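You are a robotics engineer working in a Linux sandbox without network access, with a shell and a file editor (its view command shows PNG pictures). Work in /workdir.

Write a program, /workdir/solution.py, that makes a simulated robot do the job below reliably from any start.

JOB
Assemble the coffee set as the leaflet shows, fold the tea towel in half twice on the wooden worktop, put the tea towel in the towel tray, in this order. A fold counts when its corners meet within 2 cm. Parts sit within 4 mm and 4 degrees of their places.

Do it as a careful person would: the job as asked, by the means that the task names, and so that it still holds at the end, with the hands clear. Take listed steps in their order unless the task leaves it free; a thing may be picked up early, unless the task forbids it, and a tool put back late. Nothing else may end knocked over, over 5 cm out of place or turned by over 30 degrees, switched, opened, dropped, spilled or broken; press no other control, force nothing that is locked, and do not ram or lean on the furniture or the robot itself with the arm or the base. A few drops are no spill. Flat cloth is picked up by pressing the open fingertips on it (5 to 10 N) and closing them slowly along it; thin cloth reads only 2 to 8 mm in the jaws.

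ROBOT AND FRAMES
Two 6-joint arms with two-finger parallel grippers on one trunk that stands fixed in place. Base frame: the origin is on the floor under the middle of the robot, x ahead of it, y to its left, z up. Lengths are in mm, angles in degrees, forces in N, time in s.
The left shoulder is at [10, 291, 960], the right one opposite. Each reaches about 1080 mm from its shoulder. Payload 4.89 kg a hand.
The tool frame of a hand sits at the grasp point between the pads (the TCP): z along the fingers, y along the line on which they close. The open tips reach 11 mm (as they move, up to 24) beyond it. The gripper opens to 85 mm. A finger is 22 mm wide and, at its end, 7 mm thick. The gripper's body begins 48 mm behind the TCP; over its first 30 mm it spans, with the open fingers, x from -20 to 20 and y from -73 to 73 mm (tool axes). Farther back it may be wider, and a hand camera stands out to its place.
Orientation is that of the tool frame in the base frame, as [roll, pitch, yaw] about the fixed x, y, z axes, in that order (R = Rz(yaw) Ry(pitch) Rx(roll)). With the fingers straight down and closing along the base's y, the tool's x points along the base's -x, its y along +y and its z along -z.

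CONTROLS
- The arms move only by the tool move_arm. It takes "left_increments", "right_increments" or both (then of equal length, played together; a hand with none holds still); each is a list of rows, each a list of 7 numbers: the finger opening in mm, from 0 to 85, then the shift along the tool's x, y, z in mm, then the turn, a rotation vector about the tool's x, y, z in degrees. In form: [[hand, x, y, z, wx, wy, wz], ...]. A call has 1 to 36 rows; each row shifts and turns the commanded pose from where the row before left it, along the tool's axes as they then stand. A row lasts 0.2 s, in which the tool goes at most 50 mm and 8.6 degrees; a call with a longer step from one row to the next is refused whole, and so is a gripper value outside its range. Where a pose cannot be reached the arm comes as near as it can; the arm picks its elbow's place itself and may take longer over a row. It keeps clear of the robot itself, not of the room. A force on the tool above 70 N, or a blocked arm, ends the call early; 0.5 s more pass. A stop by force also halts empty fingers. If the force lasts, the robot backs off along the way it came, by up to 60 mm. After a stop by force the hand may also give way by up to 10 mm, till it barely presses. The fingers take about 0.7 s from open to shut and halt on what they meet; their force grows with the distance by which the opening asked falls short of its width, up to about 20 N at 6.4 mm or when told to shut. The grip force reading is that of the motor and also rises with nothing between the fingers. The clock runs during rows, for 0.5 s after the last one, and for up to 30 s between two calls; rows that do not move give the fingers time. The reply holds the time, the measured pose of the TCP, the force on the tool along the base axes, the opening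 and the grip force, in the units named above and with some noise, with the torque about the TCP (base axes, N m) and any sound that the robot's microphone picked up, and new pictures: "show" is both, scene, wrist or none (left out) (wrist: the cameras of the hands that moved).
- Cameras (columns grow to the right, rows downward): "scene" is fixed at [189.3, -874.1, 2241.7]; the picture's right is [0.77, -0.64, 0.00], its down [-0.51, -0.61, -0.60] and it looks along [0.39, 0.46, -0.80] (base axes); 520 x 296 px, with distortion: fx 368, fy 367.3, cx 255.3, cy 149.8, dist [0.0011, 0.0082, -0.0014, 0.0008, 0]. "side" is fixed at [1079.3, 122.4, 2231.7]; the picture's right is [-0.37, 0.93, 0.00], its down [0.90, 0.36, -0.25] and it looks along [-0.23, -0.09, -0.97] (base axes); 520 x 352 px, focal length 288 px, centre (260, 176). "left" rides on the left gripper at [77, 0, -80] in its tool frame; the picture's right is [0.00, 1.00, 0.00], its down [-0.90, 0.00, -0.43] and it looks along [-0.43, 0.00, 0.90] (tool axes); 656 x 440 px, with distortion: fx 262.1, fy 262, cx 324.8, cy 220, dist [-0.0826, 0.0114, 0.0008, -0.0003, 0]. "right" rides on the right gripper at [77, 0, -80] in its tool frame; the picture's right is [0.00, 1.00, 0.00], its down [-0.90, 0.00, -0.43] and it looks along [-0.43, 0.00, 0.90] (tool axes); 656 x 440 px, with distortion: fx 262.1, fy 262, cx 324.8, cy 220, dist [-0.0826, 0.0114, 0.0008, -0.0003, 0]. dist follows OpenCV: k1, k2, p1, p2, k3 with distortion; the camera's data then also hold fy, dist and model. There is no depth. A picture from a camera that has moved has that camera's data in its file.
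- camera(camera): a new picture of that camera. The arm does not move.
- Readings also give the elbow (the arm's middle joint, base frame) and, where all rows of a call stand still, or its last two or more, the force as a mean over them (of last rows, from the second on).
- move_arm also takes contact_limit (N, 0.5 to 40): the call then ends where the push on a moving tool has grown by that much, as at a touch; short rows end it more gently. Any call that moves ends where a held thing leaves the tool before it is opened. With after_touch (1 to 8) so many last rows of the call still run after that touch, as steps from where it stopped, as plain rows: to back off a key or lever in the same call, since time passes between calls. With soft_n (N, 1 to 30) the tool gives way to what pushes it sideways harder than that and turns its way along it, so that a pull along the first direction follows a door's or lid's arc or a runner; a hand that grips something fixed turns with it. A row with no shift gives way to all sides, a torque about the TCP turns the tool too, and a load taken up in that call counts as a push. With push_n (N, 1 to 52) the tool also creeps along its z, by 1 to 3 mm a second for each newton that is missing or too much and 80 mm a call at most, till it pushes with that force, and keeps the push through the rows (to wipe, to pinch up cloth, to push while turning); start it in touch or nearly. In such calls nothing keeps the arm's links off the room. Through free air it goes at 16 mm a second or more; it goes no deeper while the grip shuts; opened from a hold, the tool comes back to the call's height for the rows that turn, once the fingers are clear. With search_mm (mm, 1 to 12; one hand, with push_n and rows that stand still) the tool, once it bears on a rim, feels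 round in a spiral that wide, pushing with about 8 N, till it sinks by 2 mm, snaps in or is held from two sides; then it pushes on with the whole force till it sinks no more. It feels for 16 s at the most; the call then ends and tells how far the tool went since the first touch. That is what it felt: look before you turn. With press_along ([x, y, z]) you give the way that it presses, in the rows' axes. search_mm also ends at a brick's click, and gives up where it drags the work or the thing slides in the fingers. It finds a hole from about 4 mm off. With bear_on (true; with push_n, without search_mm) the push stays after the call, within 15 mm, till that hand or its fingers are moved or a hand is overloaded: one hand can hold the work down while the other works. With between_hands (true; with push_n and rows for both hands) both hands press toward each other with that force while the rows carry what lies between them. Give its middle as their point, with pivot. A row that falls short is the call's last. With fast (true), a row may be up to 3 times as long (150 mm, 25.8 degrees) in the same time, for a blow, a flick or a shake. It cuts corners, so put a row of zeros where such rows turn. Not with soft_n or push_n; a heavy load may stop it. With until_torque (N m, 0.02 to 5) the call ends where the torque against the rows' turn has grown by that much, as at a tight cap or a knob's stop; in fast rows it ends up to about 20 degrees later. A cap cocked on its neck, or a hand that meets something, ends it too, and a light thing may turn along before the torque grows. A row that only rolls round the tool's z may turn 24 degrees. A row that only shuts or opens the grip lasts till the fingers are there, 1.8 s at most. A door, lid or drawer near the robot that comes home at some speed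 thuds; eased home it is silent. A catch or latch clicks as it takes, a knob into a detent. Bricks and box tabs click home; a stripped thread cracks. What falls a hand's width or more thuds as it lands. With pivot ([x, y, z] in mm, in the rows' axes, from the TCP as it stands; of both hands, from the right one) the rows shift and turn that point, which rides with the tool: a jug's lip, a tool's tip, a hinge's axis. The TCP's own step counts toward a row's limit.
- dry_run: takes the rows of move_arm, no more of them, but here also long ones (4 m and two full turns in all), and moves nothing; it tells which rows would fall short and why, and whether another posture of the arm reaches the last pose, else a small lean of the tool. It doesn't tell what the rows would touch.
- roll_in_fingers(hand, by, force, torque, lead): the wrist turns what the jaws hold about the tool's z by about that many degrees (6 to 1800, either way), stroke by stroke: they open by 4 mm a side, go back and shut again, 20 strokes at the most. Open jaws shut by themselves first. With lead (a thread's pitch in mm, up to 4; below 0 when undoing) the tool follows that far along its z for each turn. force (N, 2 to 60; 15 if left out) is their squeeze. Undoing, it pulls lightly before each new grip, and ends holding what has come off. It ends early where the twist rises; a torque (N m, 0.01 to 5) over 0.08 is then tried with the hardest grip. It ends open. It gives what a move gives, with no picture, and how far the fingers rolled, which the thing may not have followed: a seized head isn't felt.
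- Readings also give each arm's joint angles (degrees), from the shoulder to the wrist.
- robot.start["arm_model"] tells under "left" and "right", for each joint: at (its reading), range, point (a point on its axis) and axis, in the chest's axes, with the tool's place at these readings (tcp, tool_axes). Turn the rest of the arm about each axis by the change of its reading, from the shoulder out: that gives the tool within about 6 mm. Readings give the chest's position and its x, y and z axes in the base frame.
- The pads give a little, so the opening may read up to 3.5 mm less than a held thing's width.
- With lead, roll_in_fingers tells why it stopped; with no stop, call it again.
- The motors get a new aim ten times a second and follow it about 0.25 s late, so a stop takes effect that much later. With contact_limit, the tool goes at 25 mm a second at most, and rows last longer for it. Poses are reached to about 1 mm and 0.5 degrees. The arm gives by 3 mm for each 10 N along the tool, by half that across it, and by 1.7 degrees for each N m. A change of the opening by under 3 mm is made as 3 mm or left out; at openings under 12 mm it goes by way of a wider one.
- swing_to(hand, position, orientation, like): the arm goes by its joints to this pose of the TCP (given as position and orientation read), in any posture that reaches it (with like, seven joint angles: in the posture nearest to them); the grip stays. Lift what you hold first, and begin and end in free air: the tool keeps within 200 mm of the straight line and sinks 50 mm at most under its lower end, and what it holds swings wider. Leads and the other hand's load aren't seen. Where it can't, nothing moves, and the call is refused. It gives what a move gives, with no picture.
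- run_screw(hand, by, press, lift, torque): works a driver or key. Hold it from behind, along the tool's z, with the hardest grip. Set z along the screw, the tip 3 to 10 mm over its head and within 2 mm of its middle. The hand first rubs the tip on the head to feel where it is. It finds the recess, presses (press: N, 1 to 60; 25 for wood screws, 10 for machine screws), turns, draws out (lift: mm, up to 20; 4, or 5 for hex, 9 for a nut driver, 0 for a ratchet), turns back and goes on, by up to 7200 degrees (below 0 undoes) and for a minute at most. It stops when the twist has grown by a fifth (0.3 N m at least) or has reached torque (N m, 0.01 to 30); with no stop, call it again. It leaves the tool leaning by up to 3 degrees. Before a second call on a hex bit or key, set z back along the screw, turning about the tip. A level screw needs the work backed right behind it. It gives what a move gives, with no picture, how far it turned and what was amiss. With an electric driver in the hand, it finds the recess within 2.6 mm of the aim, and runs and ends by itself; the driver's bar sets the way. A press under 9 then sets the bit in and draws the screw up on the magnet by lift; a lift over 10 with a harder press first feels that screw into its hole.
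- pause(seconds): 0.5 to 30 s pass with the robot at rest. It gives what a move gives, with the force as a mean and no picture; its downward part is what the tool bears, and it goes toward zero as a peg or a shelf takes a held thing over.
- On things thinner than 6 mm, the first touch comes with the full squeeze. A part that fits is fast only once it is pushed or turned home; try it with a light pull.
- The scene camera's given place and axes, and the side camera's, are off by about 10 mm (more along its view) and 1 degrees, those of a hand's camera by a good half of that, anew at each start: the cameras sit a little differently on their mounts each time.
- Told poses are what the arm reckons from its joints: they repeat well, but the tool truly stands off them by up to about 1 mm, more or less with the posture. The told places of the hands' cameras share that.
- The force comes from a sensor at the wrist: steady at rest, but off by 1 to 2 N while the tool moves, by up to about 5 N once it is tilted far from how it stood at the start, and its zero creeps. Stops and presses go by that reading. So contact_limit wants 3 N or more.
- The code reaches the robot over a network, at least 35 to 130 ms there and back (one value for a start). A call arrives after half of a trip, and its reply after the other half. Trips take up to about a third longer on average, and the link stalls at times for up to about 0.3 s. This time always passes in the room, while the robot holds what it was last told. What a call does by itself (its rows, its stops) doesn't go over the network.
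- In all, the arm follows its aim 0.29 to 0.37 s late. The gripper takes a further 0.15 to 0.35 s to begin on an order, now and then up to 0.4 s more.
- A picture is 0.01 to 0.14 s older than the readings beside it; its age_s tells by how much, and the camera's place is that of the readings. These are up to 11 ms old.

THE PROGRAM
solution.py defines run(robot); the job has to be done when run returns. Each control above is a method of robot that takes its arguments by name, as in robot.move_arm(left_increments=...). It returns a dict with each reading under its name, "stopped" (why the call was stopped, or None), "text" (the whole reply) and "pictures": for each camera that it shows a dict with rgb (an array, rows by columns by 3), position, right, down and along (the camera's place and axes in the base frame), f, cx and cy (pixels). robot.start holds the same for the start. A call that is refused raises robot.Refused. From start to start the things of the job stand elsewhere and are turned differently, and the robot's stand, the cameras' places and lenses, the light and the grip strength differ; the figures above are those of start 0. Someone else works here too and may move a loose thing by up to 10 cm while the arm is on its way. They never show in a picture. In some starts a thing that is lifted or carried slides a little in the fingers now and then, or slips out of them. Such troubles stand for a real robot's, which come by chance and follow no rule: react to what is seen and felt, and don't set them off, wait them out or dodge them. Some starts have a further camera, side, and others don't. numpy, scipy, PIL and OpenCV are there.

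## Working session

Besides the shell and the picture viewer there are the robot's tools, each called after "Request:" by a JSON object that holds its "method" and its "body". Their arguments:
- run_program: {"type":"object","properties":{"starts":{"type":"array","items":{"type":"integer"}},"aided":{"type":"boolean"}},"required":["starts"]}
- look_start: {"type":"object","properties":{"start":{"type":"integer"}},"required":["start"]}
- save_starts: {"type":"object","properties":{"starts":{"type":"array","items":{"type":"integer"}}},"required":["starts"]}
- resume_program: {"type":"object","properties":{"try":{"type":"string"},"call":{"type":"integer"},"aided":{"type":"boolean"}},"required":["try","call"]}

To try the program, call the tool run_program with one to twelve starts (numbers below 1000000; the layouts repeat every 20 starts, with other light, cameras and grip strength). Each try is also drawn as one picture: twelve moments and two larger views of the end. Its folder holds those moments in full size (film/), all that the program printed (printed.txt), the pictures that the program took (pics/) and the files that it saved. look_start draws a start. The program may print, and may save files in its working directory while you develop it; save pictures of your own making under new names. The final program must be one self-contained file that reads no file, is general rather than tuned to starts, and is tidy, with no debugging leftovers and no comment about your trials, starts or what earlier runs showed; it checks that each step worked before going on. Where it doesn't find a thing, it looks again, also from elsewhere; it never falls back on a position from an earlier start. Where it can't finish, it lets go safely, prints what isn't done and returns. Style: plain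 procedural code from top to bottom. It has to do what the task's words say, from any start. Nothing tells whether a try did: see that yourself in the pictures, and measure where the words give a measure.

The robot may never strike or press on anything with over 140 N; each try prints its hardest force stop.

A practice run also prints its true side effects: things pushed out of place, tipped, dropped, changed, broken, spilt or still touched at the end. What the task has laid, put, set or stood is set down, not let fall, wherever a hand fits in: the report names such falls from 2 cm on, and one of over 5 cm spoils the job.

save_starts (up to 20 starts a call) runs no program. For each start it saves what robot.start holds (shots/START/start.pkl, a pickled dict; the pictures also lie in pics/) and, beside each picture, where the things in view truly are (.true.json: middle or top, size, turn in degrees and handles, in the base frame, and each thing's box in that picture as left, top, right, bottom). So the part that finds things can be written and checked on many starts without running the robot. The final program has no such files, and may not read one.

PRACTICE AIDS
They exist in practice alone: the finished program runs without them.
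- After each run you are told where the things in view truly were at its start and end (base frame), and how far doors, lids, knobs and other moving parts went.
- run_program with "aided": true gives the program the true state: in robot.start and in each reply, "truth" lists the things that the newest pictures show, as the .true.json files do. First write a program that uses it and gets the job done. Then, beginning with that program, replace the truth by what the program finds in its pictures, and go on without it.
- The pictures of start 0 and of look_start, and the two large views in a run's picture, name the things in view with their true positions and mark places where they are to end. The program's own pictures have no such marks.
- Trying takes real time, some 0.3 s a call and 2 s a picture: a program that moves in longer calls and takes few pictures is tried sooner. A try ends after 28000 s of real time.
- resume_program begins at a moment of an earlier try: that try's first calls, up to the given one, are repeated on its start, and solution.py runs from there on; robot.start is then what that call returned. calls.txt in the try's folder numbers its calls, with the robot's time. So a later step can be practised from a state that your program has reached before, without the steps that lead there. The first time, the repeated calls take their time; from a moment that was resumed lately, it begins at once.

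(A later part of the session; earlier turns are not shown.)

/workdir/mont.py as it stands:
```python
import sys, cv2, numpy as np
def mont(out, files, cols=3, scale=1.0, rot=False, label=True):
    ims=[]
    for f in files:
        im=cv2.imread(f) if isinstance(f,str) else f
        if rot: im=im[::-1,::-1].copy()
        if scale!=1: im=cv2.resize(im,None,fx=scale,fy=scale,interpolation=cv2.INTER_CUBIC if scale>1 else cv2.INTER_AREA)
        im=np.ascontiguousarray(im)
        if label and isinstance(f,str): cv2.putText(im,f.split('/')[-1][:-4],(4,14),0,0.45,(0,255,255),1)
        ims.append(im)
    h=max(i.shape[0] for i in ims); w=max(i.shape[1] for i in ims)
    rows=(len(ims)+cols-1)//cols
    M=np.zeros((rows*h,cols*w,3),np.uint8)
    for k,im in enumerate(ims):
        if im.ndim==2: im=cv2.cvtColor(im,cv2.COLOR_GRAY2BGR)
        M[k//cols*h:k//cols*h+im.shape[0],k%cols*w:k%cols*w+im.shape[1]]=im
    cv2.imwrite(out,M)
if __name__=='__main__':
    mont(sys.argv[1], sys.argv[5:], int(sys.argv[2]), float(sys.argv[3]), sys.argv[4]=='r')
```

View /workdir/tmp/b.png

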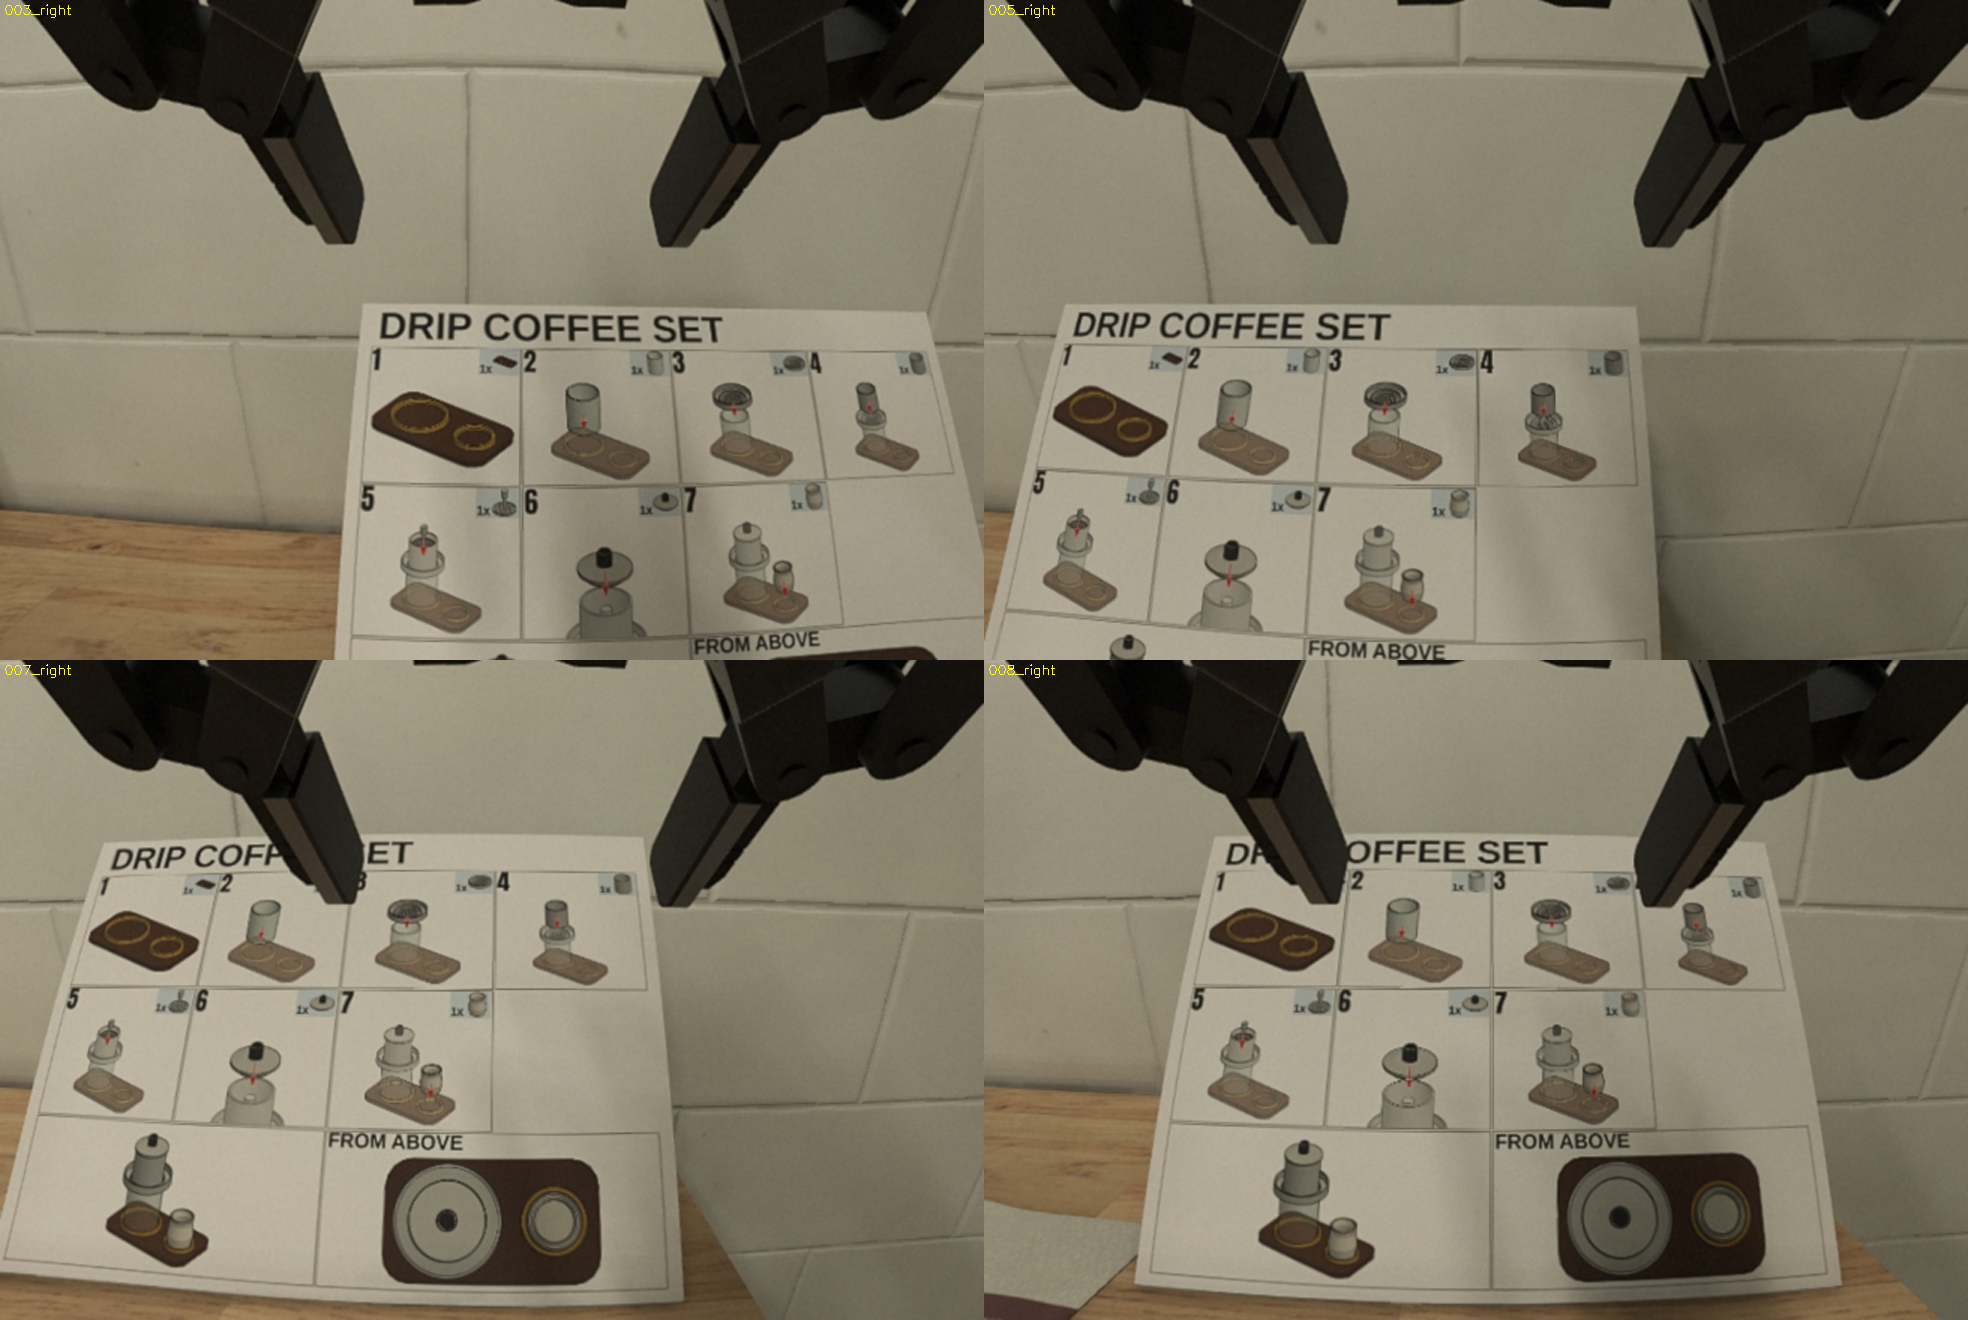

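View /workdir/tmp/c.png

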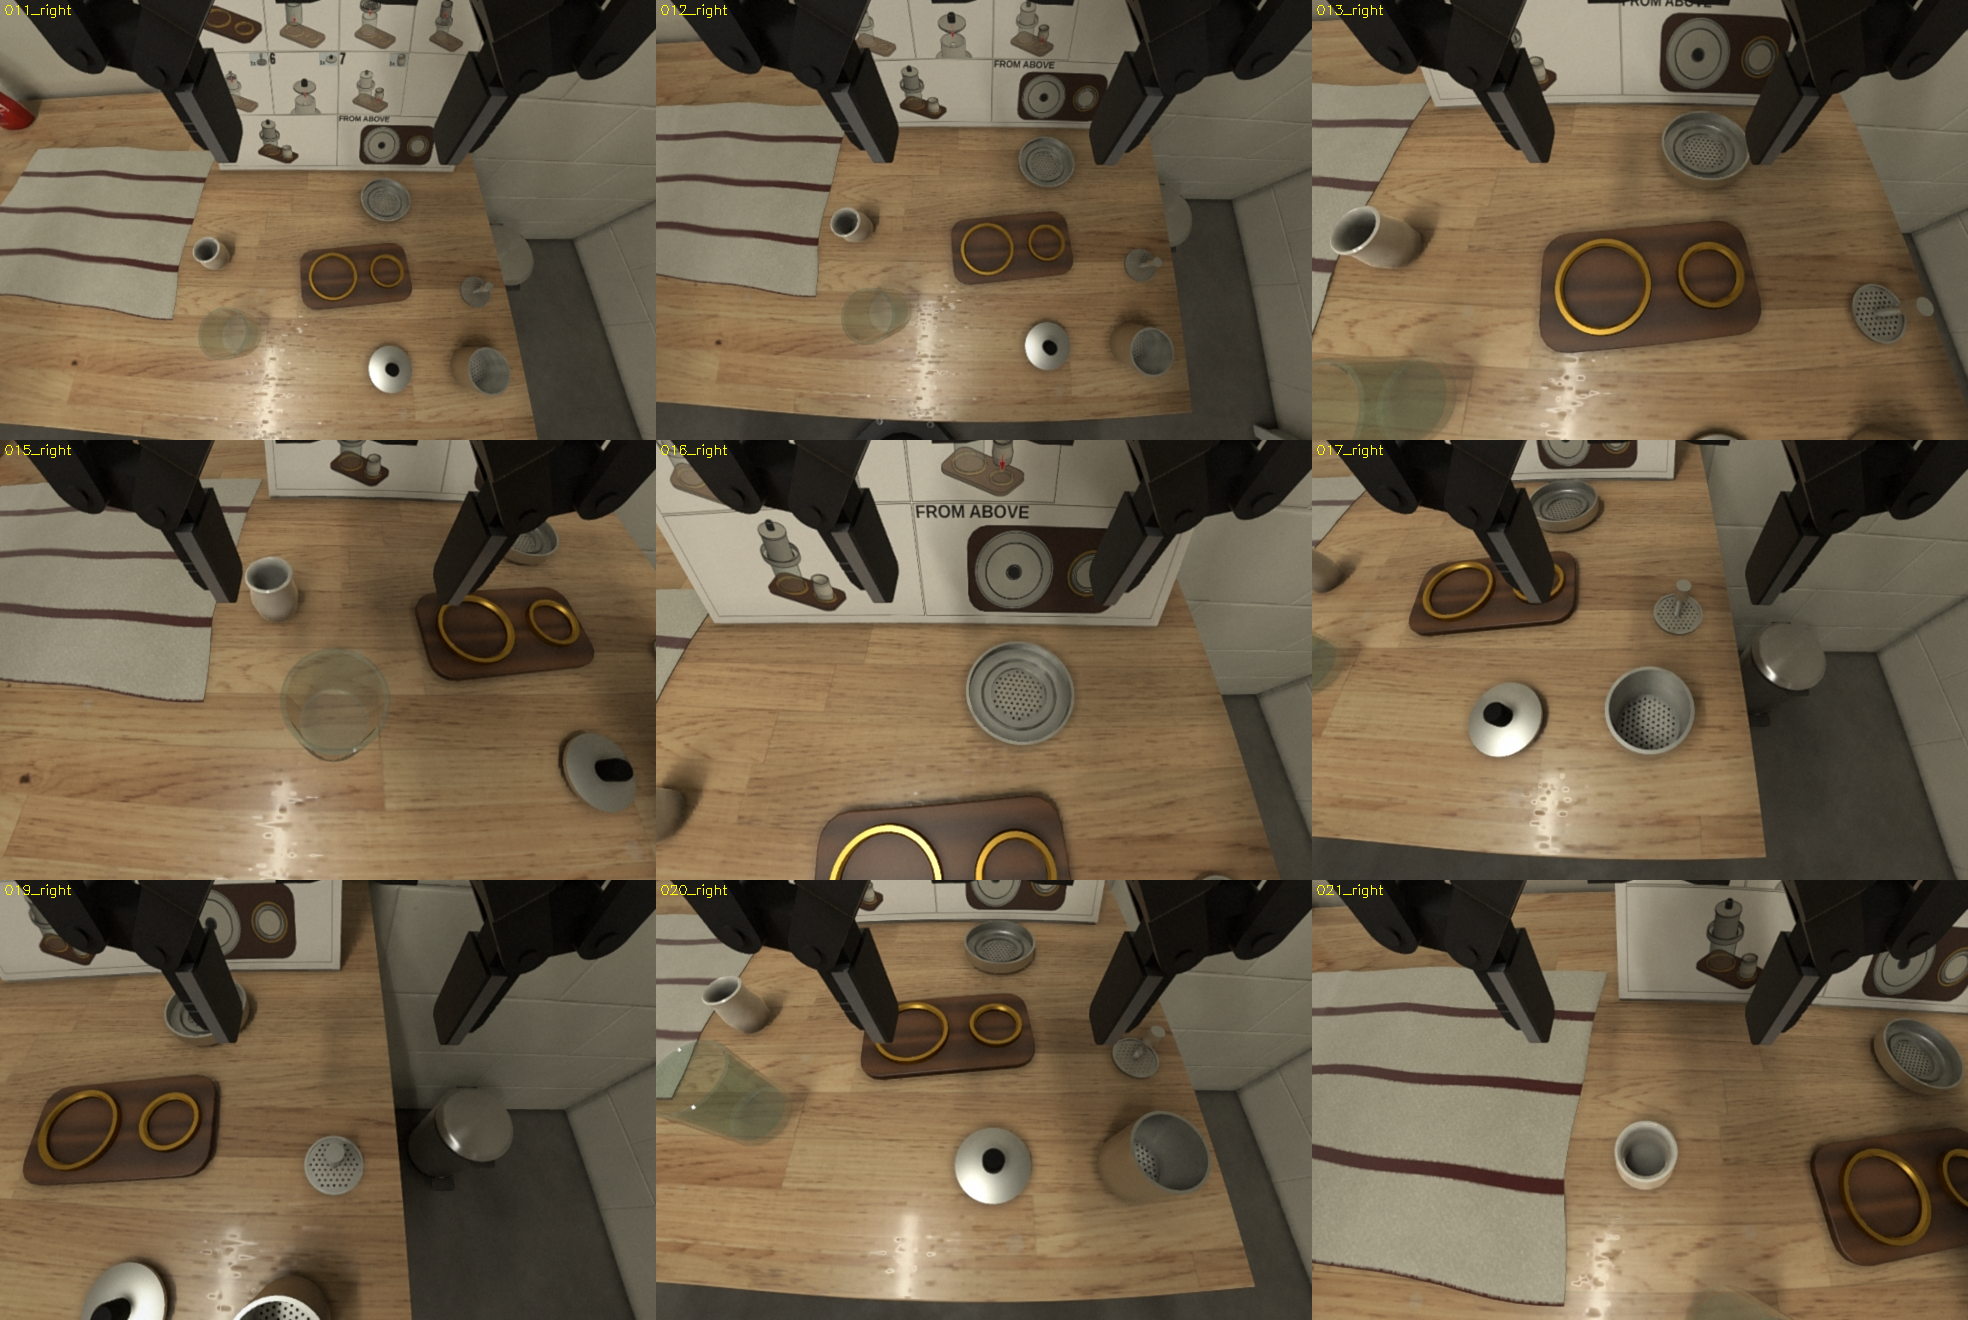

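```bash
cd /workdir; python3 - <<'EOF'
import cv2, numpy as np
from mont import mont
P='runs/002_start0/pics/'
def crop(n,x,y,r=80,s=4):
    im=cv2.imread(P+f'{n:03d}_right.png')[::-1,::-1]
    im=cv2.copyMakeBorder(im,r,r,r,r,0)
    return cv2.resize(im[y:y+2*r,x:x+2*r],None,fx=s,fy=s,interpolation=cv2.INTER_CUBIC)
mont('tmp/a.png',[crop(15,335,262),crop(16,364,252),crop(17,338,270),crop(19,334,284),crop(20,337,285),crop(21,334,274),crop(13,50,238),crop(13,570,310),crop(13,394,150)],3)
def crop2(n,x,y,r=55,s=6):
    return crop(n,x,y,r,s)
mont('tmp/b.png',[crop2(4,x,y) for x,y in [(205,285),(305,285),(405,285),(500,285),(185,380),(290,380),(400,380)]]+[crop2(8,215,365),crop2(8,450,372)],3)
EOF
```

```text
(no output)
```

View /workdir/tmp/a.png

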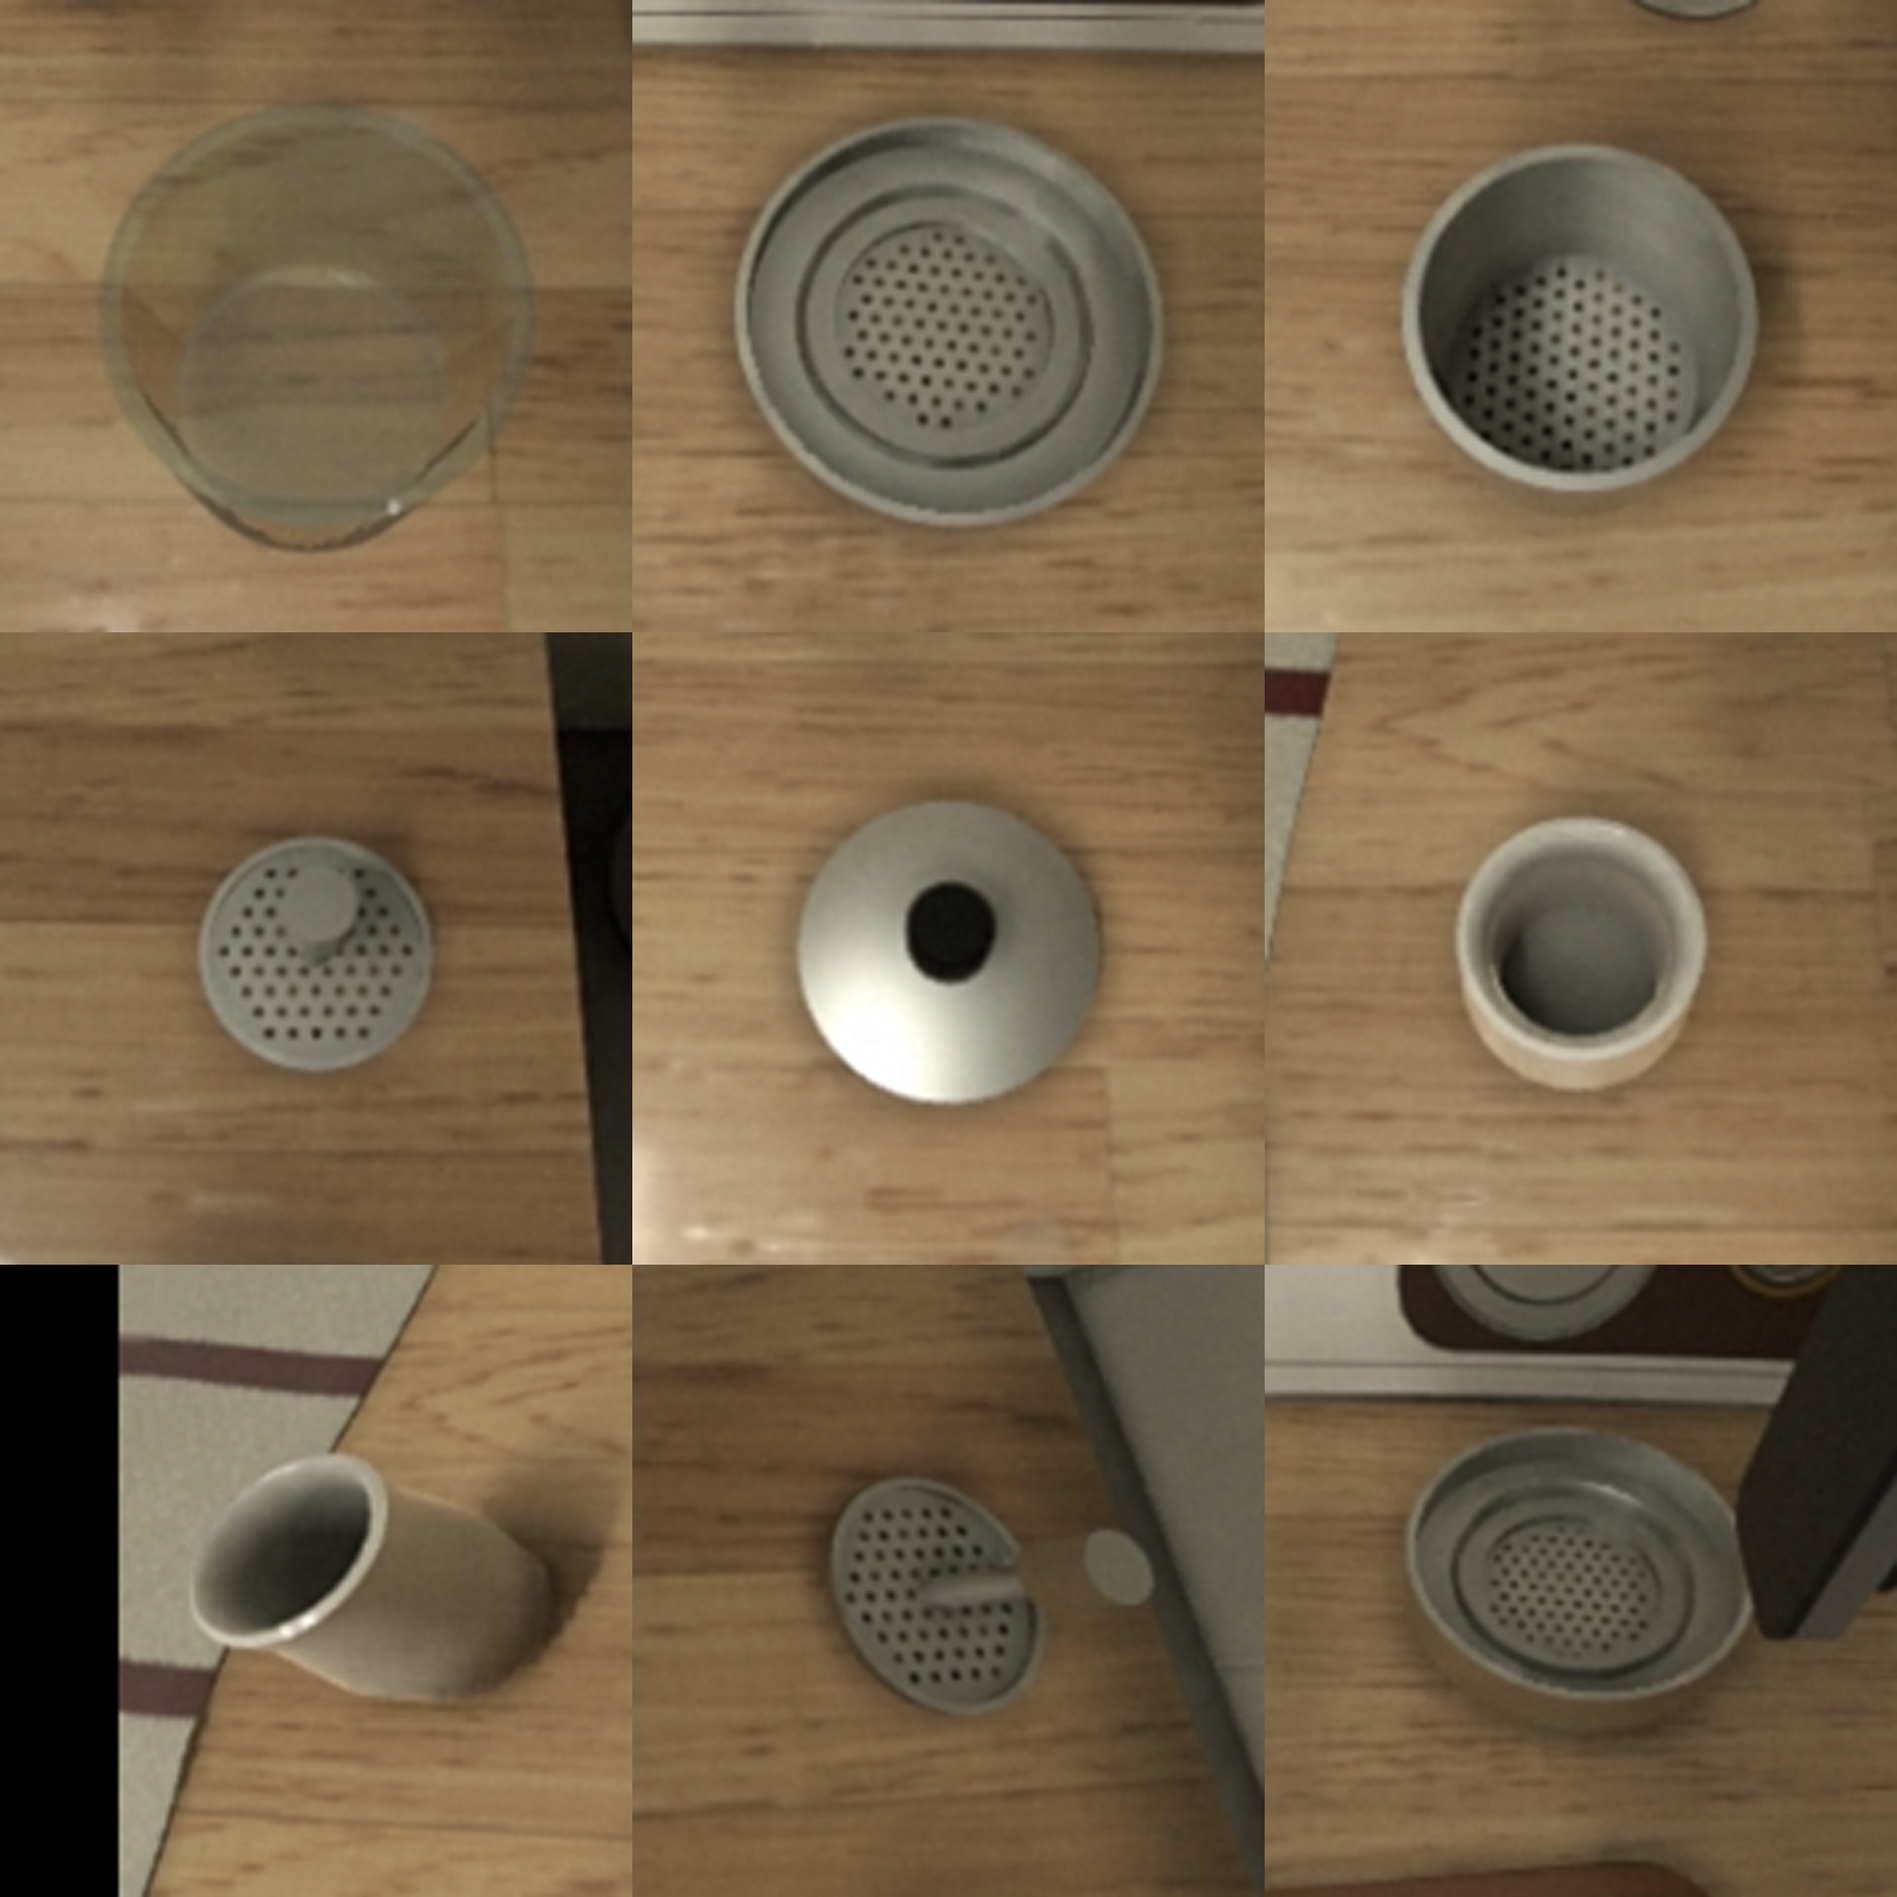

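View /workdir/tmp/b.png

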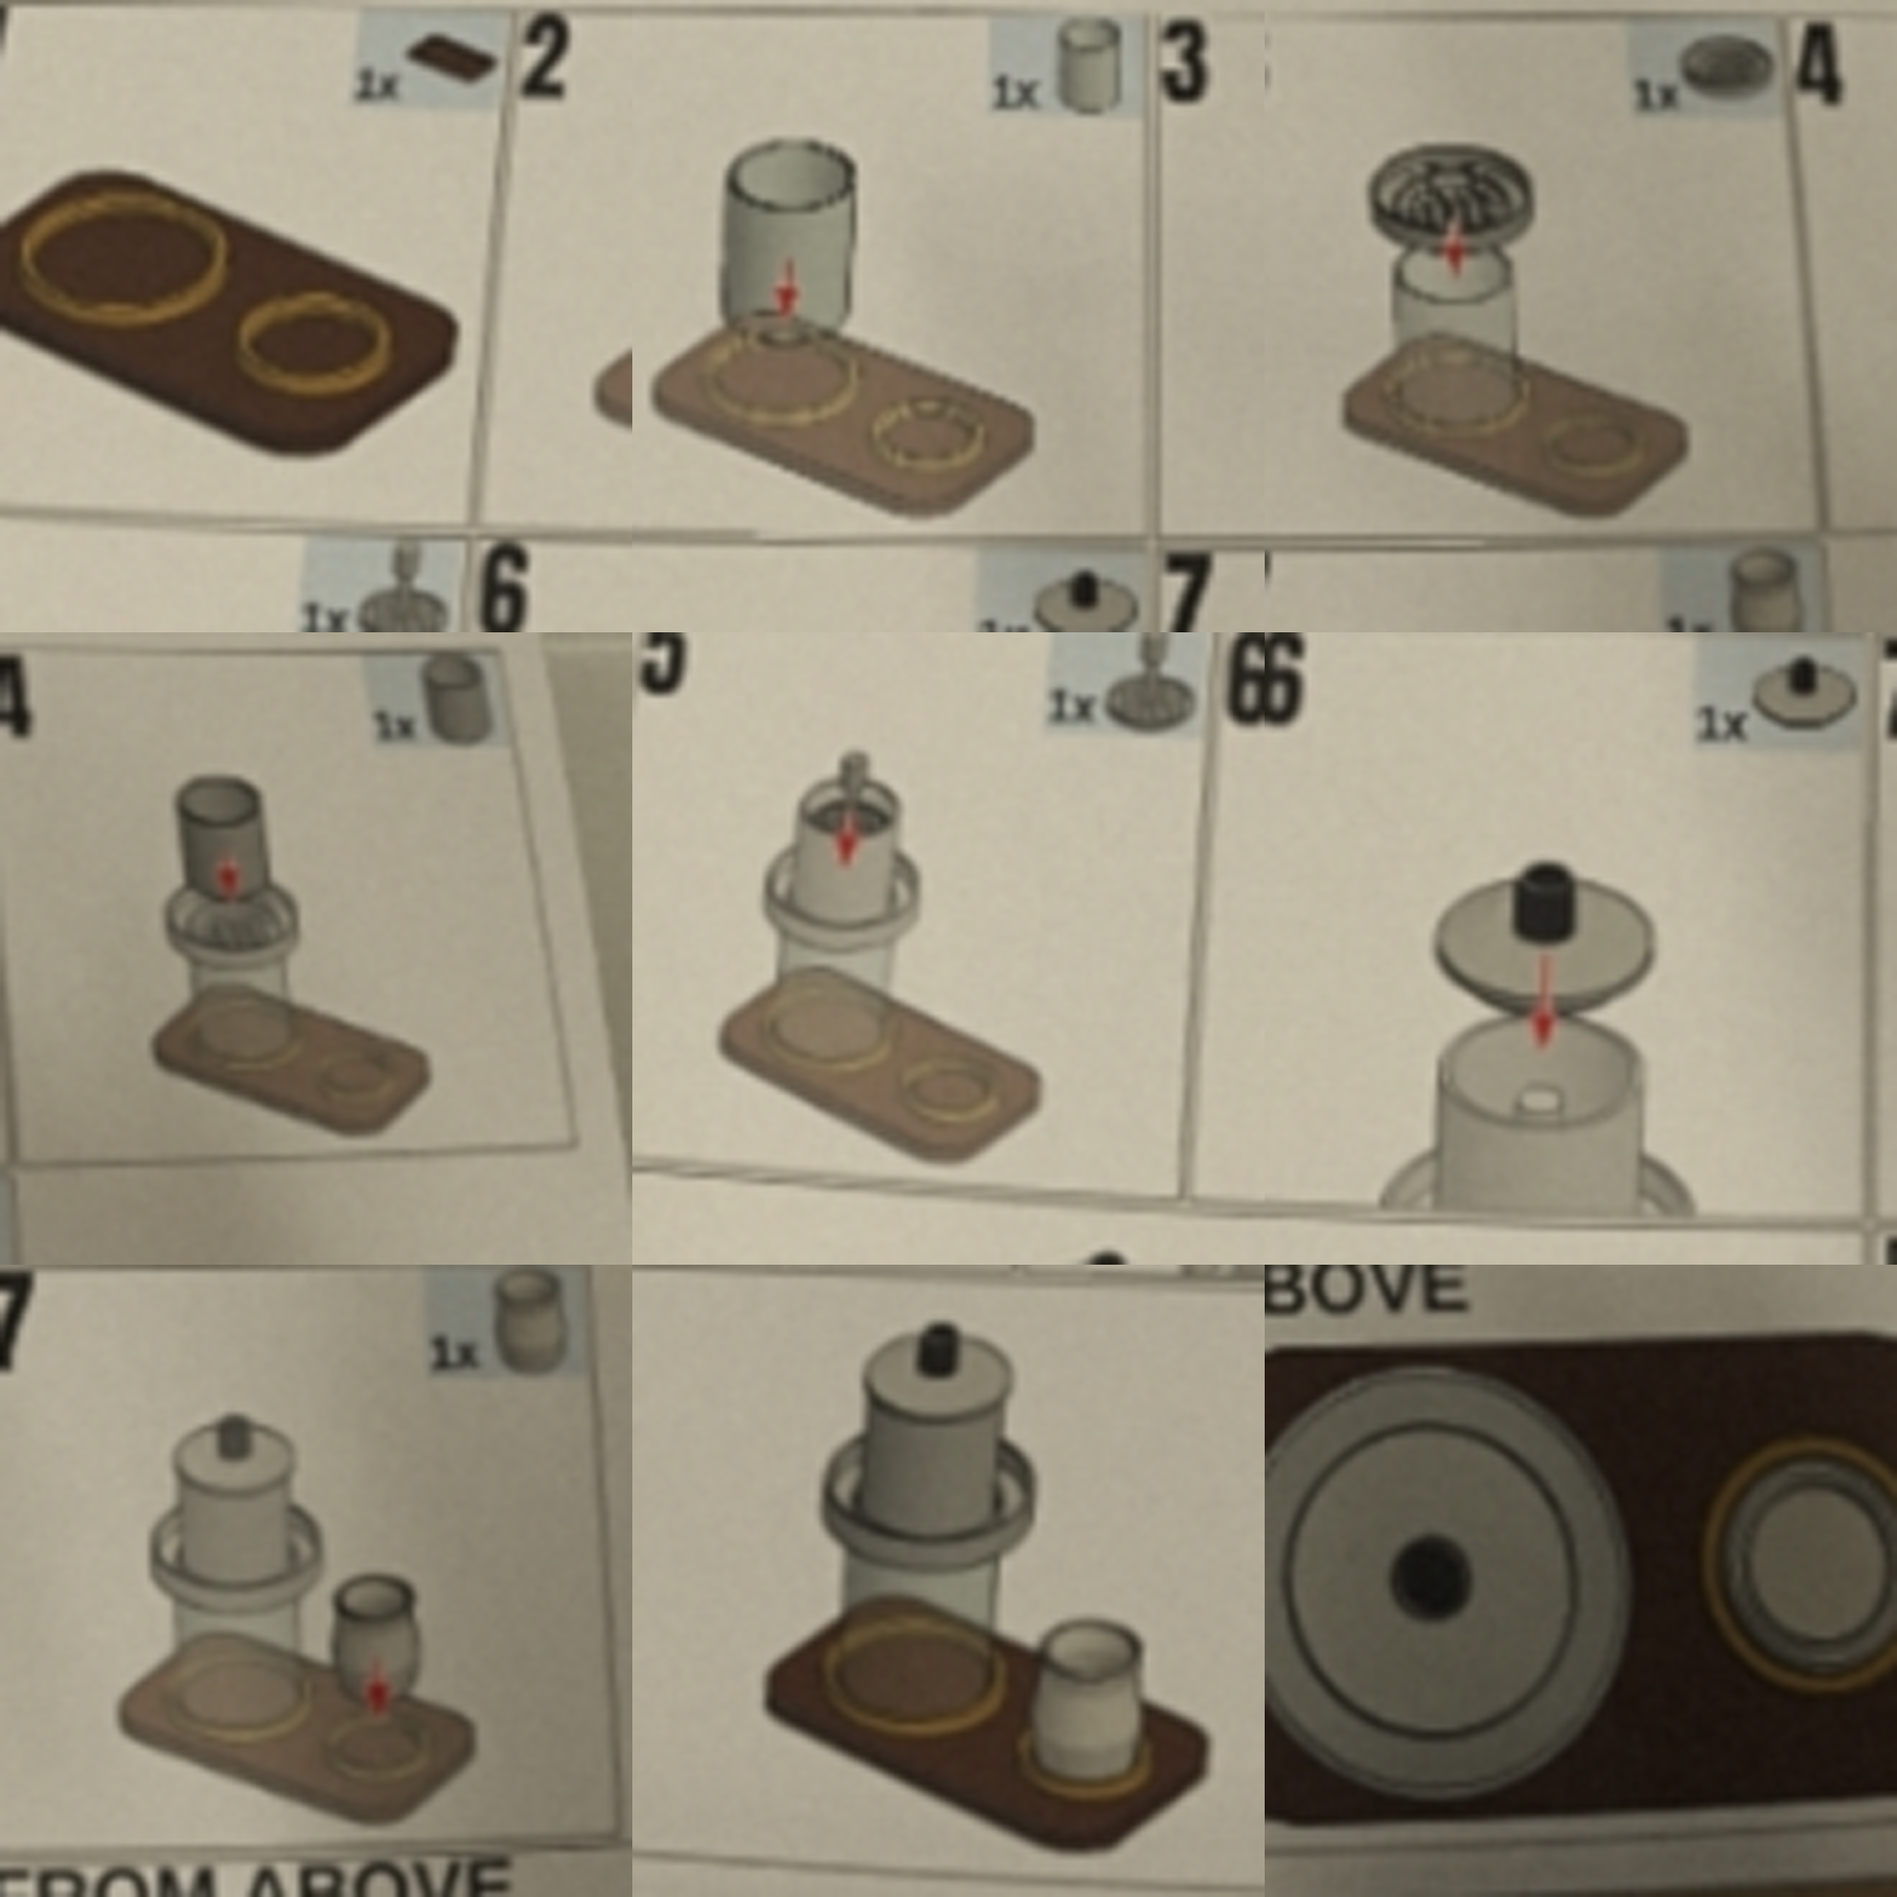

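```bash
cd /workdir; ls -la --time-style=full-iso runs/002_start0 | head; ls -la --time-style=full-iso solution.py; python3 - <<'EOF'
import pickle, numpy as np
np.set_printoptions(precision=1,suppress=True)
for i in (0,1,5):
  s=pickle.load(open(f'shots/{i}/start.pkl','rb'))
  for h in ('left','right'):
    m=s['arm_model'][h]; P=np.array(m['point']); A=np.array(m['axis']); t=np.array(m['tcp'])
    a=A[1]
    def perp(v): return np.linalg.norm(v-(v@a)*a)
    print(h,P[0],perp(P[3]-P[1]),perp(P[4]-P[3]),(P[5]-P[0])@a,np.linalg.norm(P[6]-P[5]),np.linalg.norm(t-P[6]))
EOF
```

```text
total 1260
drwxr-xr-x 4 agent agent    4096 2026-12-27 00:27:08.494958000 +0000 .
drwxr-xr-x 3 agent agent    4096 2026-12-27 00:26:16.926955825 +0000 ..
-rw-r--r-- 1 agent agent     310 1970-01-01 00:00:00.000000000 +0000 calls.txt
drwxr-xr-x 2 agent agent    4096 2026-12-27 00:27:08.470957999 +0000 film
-rw-r--r-- 1 agent agent 1257144 1970-01-01 00:00:00.000000000 +0000 film.png
drwxr-xr-x 2 agent agent    4096 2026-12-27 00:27:02.022198246 +0000 pics
-rw-r--r-- 1 agent agent    4291 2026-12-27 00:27:02.034957728 +0000 printed.txt
-rw-r--r-- 1 agent agent    2900 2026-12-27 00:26:16.936663949 +0000 solution.py
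-rw-r--r-- 1 agent agent 2900 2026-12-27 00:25:46.834954556 +0000 solution.py
left [ 60. 420.   0.] 424.97788839564237 392.00920906759285 -134.03348 141.4096177775755 142.10000000000002
right [  60. -420.    0.] 425.04858135403214 391.99210357212894 134.02631000000005 141.4163003334481 142.00003521126322
left [ 60. 420.   0.] 424.99374558727305 391.9606431569697 -134.0467 141.45189995189173 142.0
right [  60. -420.    0.] 424.99631948981045 392.0460425034157 134.01978 141.35239651311184 142.10007037295938
left [ 60. 420.   0.] 425.0304404976661 391.9959564608095 -133.98978 141.3909120134672 142.100035186484
right [  60. -420.    0.] 425.0053232392639 391.92523409024915 133.99023 141.41460320631668 142.0
```

View /workdir/runs/002_start0/film.png

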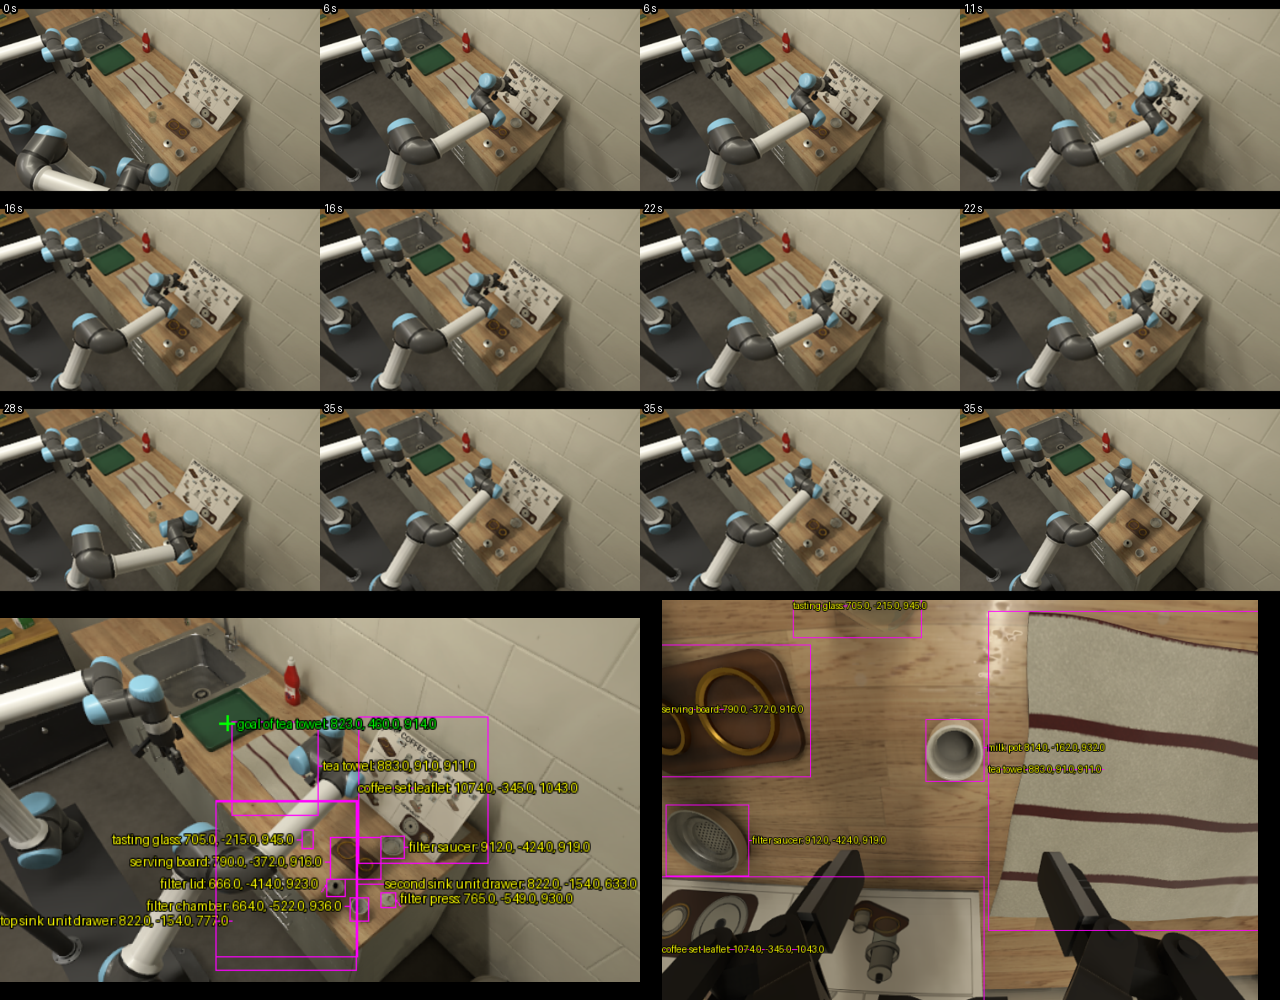

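```bash
cd /workdir; cat > lib0.py <<'EOF'
import numpy as np, cv2, pickle, time
from scipy.spatial.transform import Rotation as Ro, Slerp
np.set_printoptions(precision=1, suppress=True, linewidth=200)
S = {}
DOWN = np.diag([-1.0, 1.0, -1.0])
def V(*a): return np.array(a, float)
def Rz(a): return Ro.from_euler('z', a, degrees=True).as_matrix()
def Ry(a): return Ro.from_euler('y', a, degrees=True).as_matrix()
def Rx(a): return Ro.from_euler('x', a, degrees=True).as_matrix()
def ori(yaw=0, tilt=0, roll=0):
    # tilt>0: fingers point toward heading; roll>0: fingers point to the left of it
    return Rz(yaw) @ Rx(roll) @ Ry(-tilt) @ DOWN
def pose(hand):
    r = S['r']
    return np.array(r[hand+'_position'], float), Ro.from_euler('xyz', r[hand+'_orientation'], degrees=True).as_matrix()
def keep(r):
    S['r'] = {**S.get('r', {}), **r}
    for t in r.get('truth') or []: S.setdefault('T', {})[t['name']] = t
    return r
def stretch(hand, p, R):
    side = 1 if hand == 'left' else -1
    W = p - 242*R[:,2] - V(60, 420*side, 960)
    d = np.hypot(W[0], W[1])
    b = np.arctan2(W[1], W[0]) + side*np.arcsin(134/d)
    u = V(np.cos(b), np.sin(b), 0); a = V(-np.sin(b), np.cos(b), 0)
    v = np.cross(R[:,2], a); v /= np.linalg.norm(v)
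    w = W - 100*v
    return np.hypot(w@u, w[2])
def line(p, R, q, Q, step=45, turn=8, n=None):
    q = np.array(q, float)
    rv = Ro.from_matrix(R.T @ Q).as_rotvec(degrees=True)
    n = n or max(1, int(np.ceil(max(np.linalg.norm(q-p)/step, np.linalg.norm(rv)/turn))))
    return [(p+(q-p)*k/n, R @ Ro.from_rotvec(rv*k/n, degrees=True).as_matrix()) for k in range(1, n+1)]
def play(paths, grips={}, **kw):
    n = max(len(w) for w in paths.values())
    G = {}
    for h in paths:
        paths[h] = list(paths[h]) + [paths[h][-1]]*(n-len(paths[h]))
        g = grips.get(h, S.setdefault('g'+h, 85))
        G[h] = list(g)+[g[-1]]*(n-len(g)) if np.ndim(g) else [g]*n
        S['g'+h] = G[h][-1]
    for i in range(0, n, 36):
        args = {}
        for h, w in paths.items():
            p, R = pose(h); rows = []
            for (q, Q), g in zip(w[i:i+36], G[h][i:i+36]):
                rows.append([float(g), *map(float, R.T@(q-p)), *map(float, Ro.from_matrix(R.T@Q).as_rotvec(degrees=True))])
                p, R = q, Q
            args[h+'_increments'] = rows
        k = dict(kw)
        if i+36 < n: k.pop('show', None)
        r = keep(S['robot'].move_arm(**args, **k))
        if r['stopped']:
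            print('stopped:', r['stopped']); break
    return r
def go(hand, q, Q=None, grip=None, step=45, turn=8, hold=0, **kw):
    p, R = pose(hand)
    w = line(p, R, q, R if Q is None else Q, step, turn)
    return play({hand: w+[w[-1]]*hold}, {} if grip is None else {hand: grip}, **kw)
def go2(t, grip=None, step=45, turn=8, hold=0, **kw):
    n = max(len(line(*pose(h), *t[h], step, turn)) for h in t)
    P = {h: line(*pose(h), *t[h], n=n) for h in t}
    return play({h: w+[w[-1]]*hold for h, w in P.items()}, {} if grip is None else {h: grip for h in t}, **kw)
def still(hands, grips, **kw):
    if isinstance(hands, str): hands = [hands]
    return play({h: [pose(h)]*len(grips) for h in hands}, {h: list(grips) for h in hands}, **kw)
def init(robot):
    S.clear(); S['robot'] = robot; keep(robot.start)
def cam_to(hand, campos, yaw, tilt, **kw):
    Q = ori(yaw, tilt)
    return go(hand, np.array(campos) - Q @ np.array([77,0,-80.]), Q, **kw)
def truth():
    return S['T']
def snap(*cams):
    for c in cams: r = keep(S['robot'].camera(camera=c))
    return r
def st(tag, *hands):
    r = S['r']
    for h in hands or ('left', 'right'):
        print(tag, 't', r['t'], h, r[h+'_position'], r[h+'_orientation'], 'F', r[h+'_force'], 'w', r[h+'_grip_width'], r[h+'_grasp_force'])
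def towel(tag=''):
    t = truth()['tea towel']
    c = np.array(t['own_corners'])
    print(tag, 'towel', c.astype(int).tolist(), 'top', t['top_z'], 'open', t['lies_open'], 'd01 %.0f d32 %.0f d03 %.0f d12 %.0f d02 %.0f d13 %.0f' % tuple(np.linalg.norm(c[a]-c[b]) for a, b in [(0,1),(3,2),(0,3),(1,2),(0,2),(1,3)]))
    return c
EOF
cat > body.py <<'EOF'
def run(robot):
    init(robot)
    c = towel()
    off = {'right': V(12, 30, 0), 'left': V(12, -30, 0)}
    a = {'right': c[0]+off['right'], 'left': c[3]+off['left']}
    b = {'right': c[1]+off['right']*V(-1,1,1), 'left': c[2]+off['left']*V(-1,1,1)}
    H = ('left', 'right')
    go2({h: (a[h]+V(0,0,150), ori()) for h in H}, grip=36, show='wrist')
    go2({h: (a[h]+V(0,0,35), ori()) for h in H}, show='wrist'); st('above')
    for h in H:
        r = go(h, a[h]+V(0,0,10), step=3, contact_limit=4); st('touch', h)
        r = still(h, [36]*4, push_n=7); st('push', h)
        r = still(h, list(np.linspace(33, 0, 12))+[0]*3, push_n=7, show='wrist'); st('pinch', h)
        print(r['text'])
    go2({h: (pose(h)[0]+V(10,0,50), ori()) for h in H}, step=15, show='both'); st('lift'); snap('side'); towel()
    def arc(h, s):
        t = np.pi*s
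        m = (a[h]+b[h])/2; e = (b[h]-a[h])/2
        return (m - e*np.cos(t) + V(0,0,24+125*np.sin(t)), ori(0, 40*s))
    play({h: [arc(h, s) for s in np.linspace(0.15, 0.5, 12)] for h in H}, show='both'); st('top'); snap('side'); towel()
    play({h: [arc(h, s) for s in np.linspace(0.53, 0.985, 16)] for h in H}, show='both'); st('down'); snap('side'); towel()
    still(H, [10, 20, 30, 40, 40], show='both'); st('open'); towel()
    go2({h: (pose(h)[0]-100*pose(h)[1][:,2], pose(h)[1]) for h in H}, step=20, show='both'); towel()
    go2({'left': (V(800,230,1150), ori()), 'right': (V(800,-100,1150), ori())}, grip=85, show='both'); snap('side'); towel()
EOF
cat lib0.py body.py > solution.py
```

```text
(no output)
```

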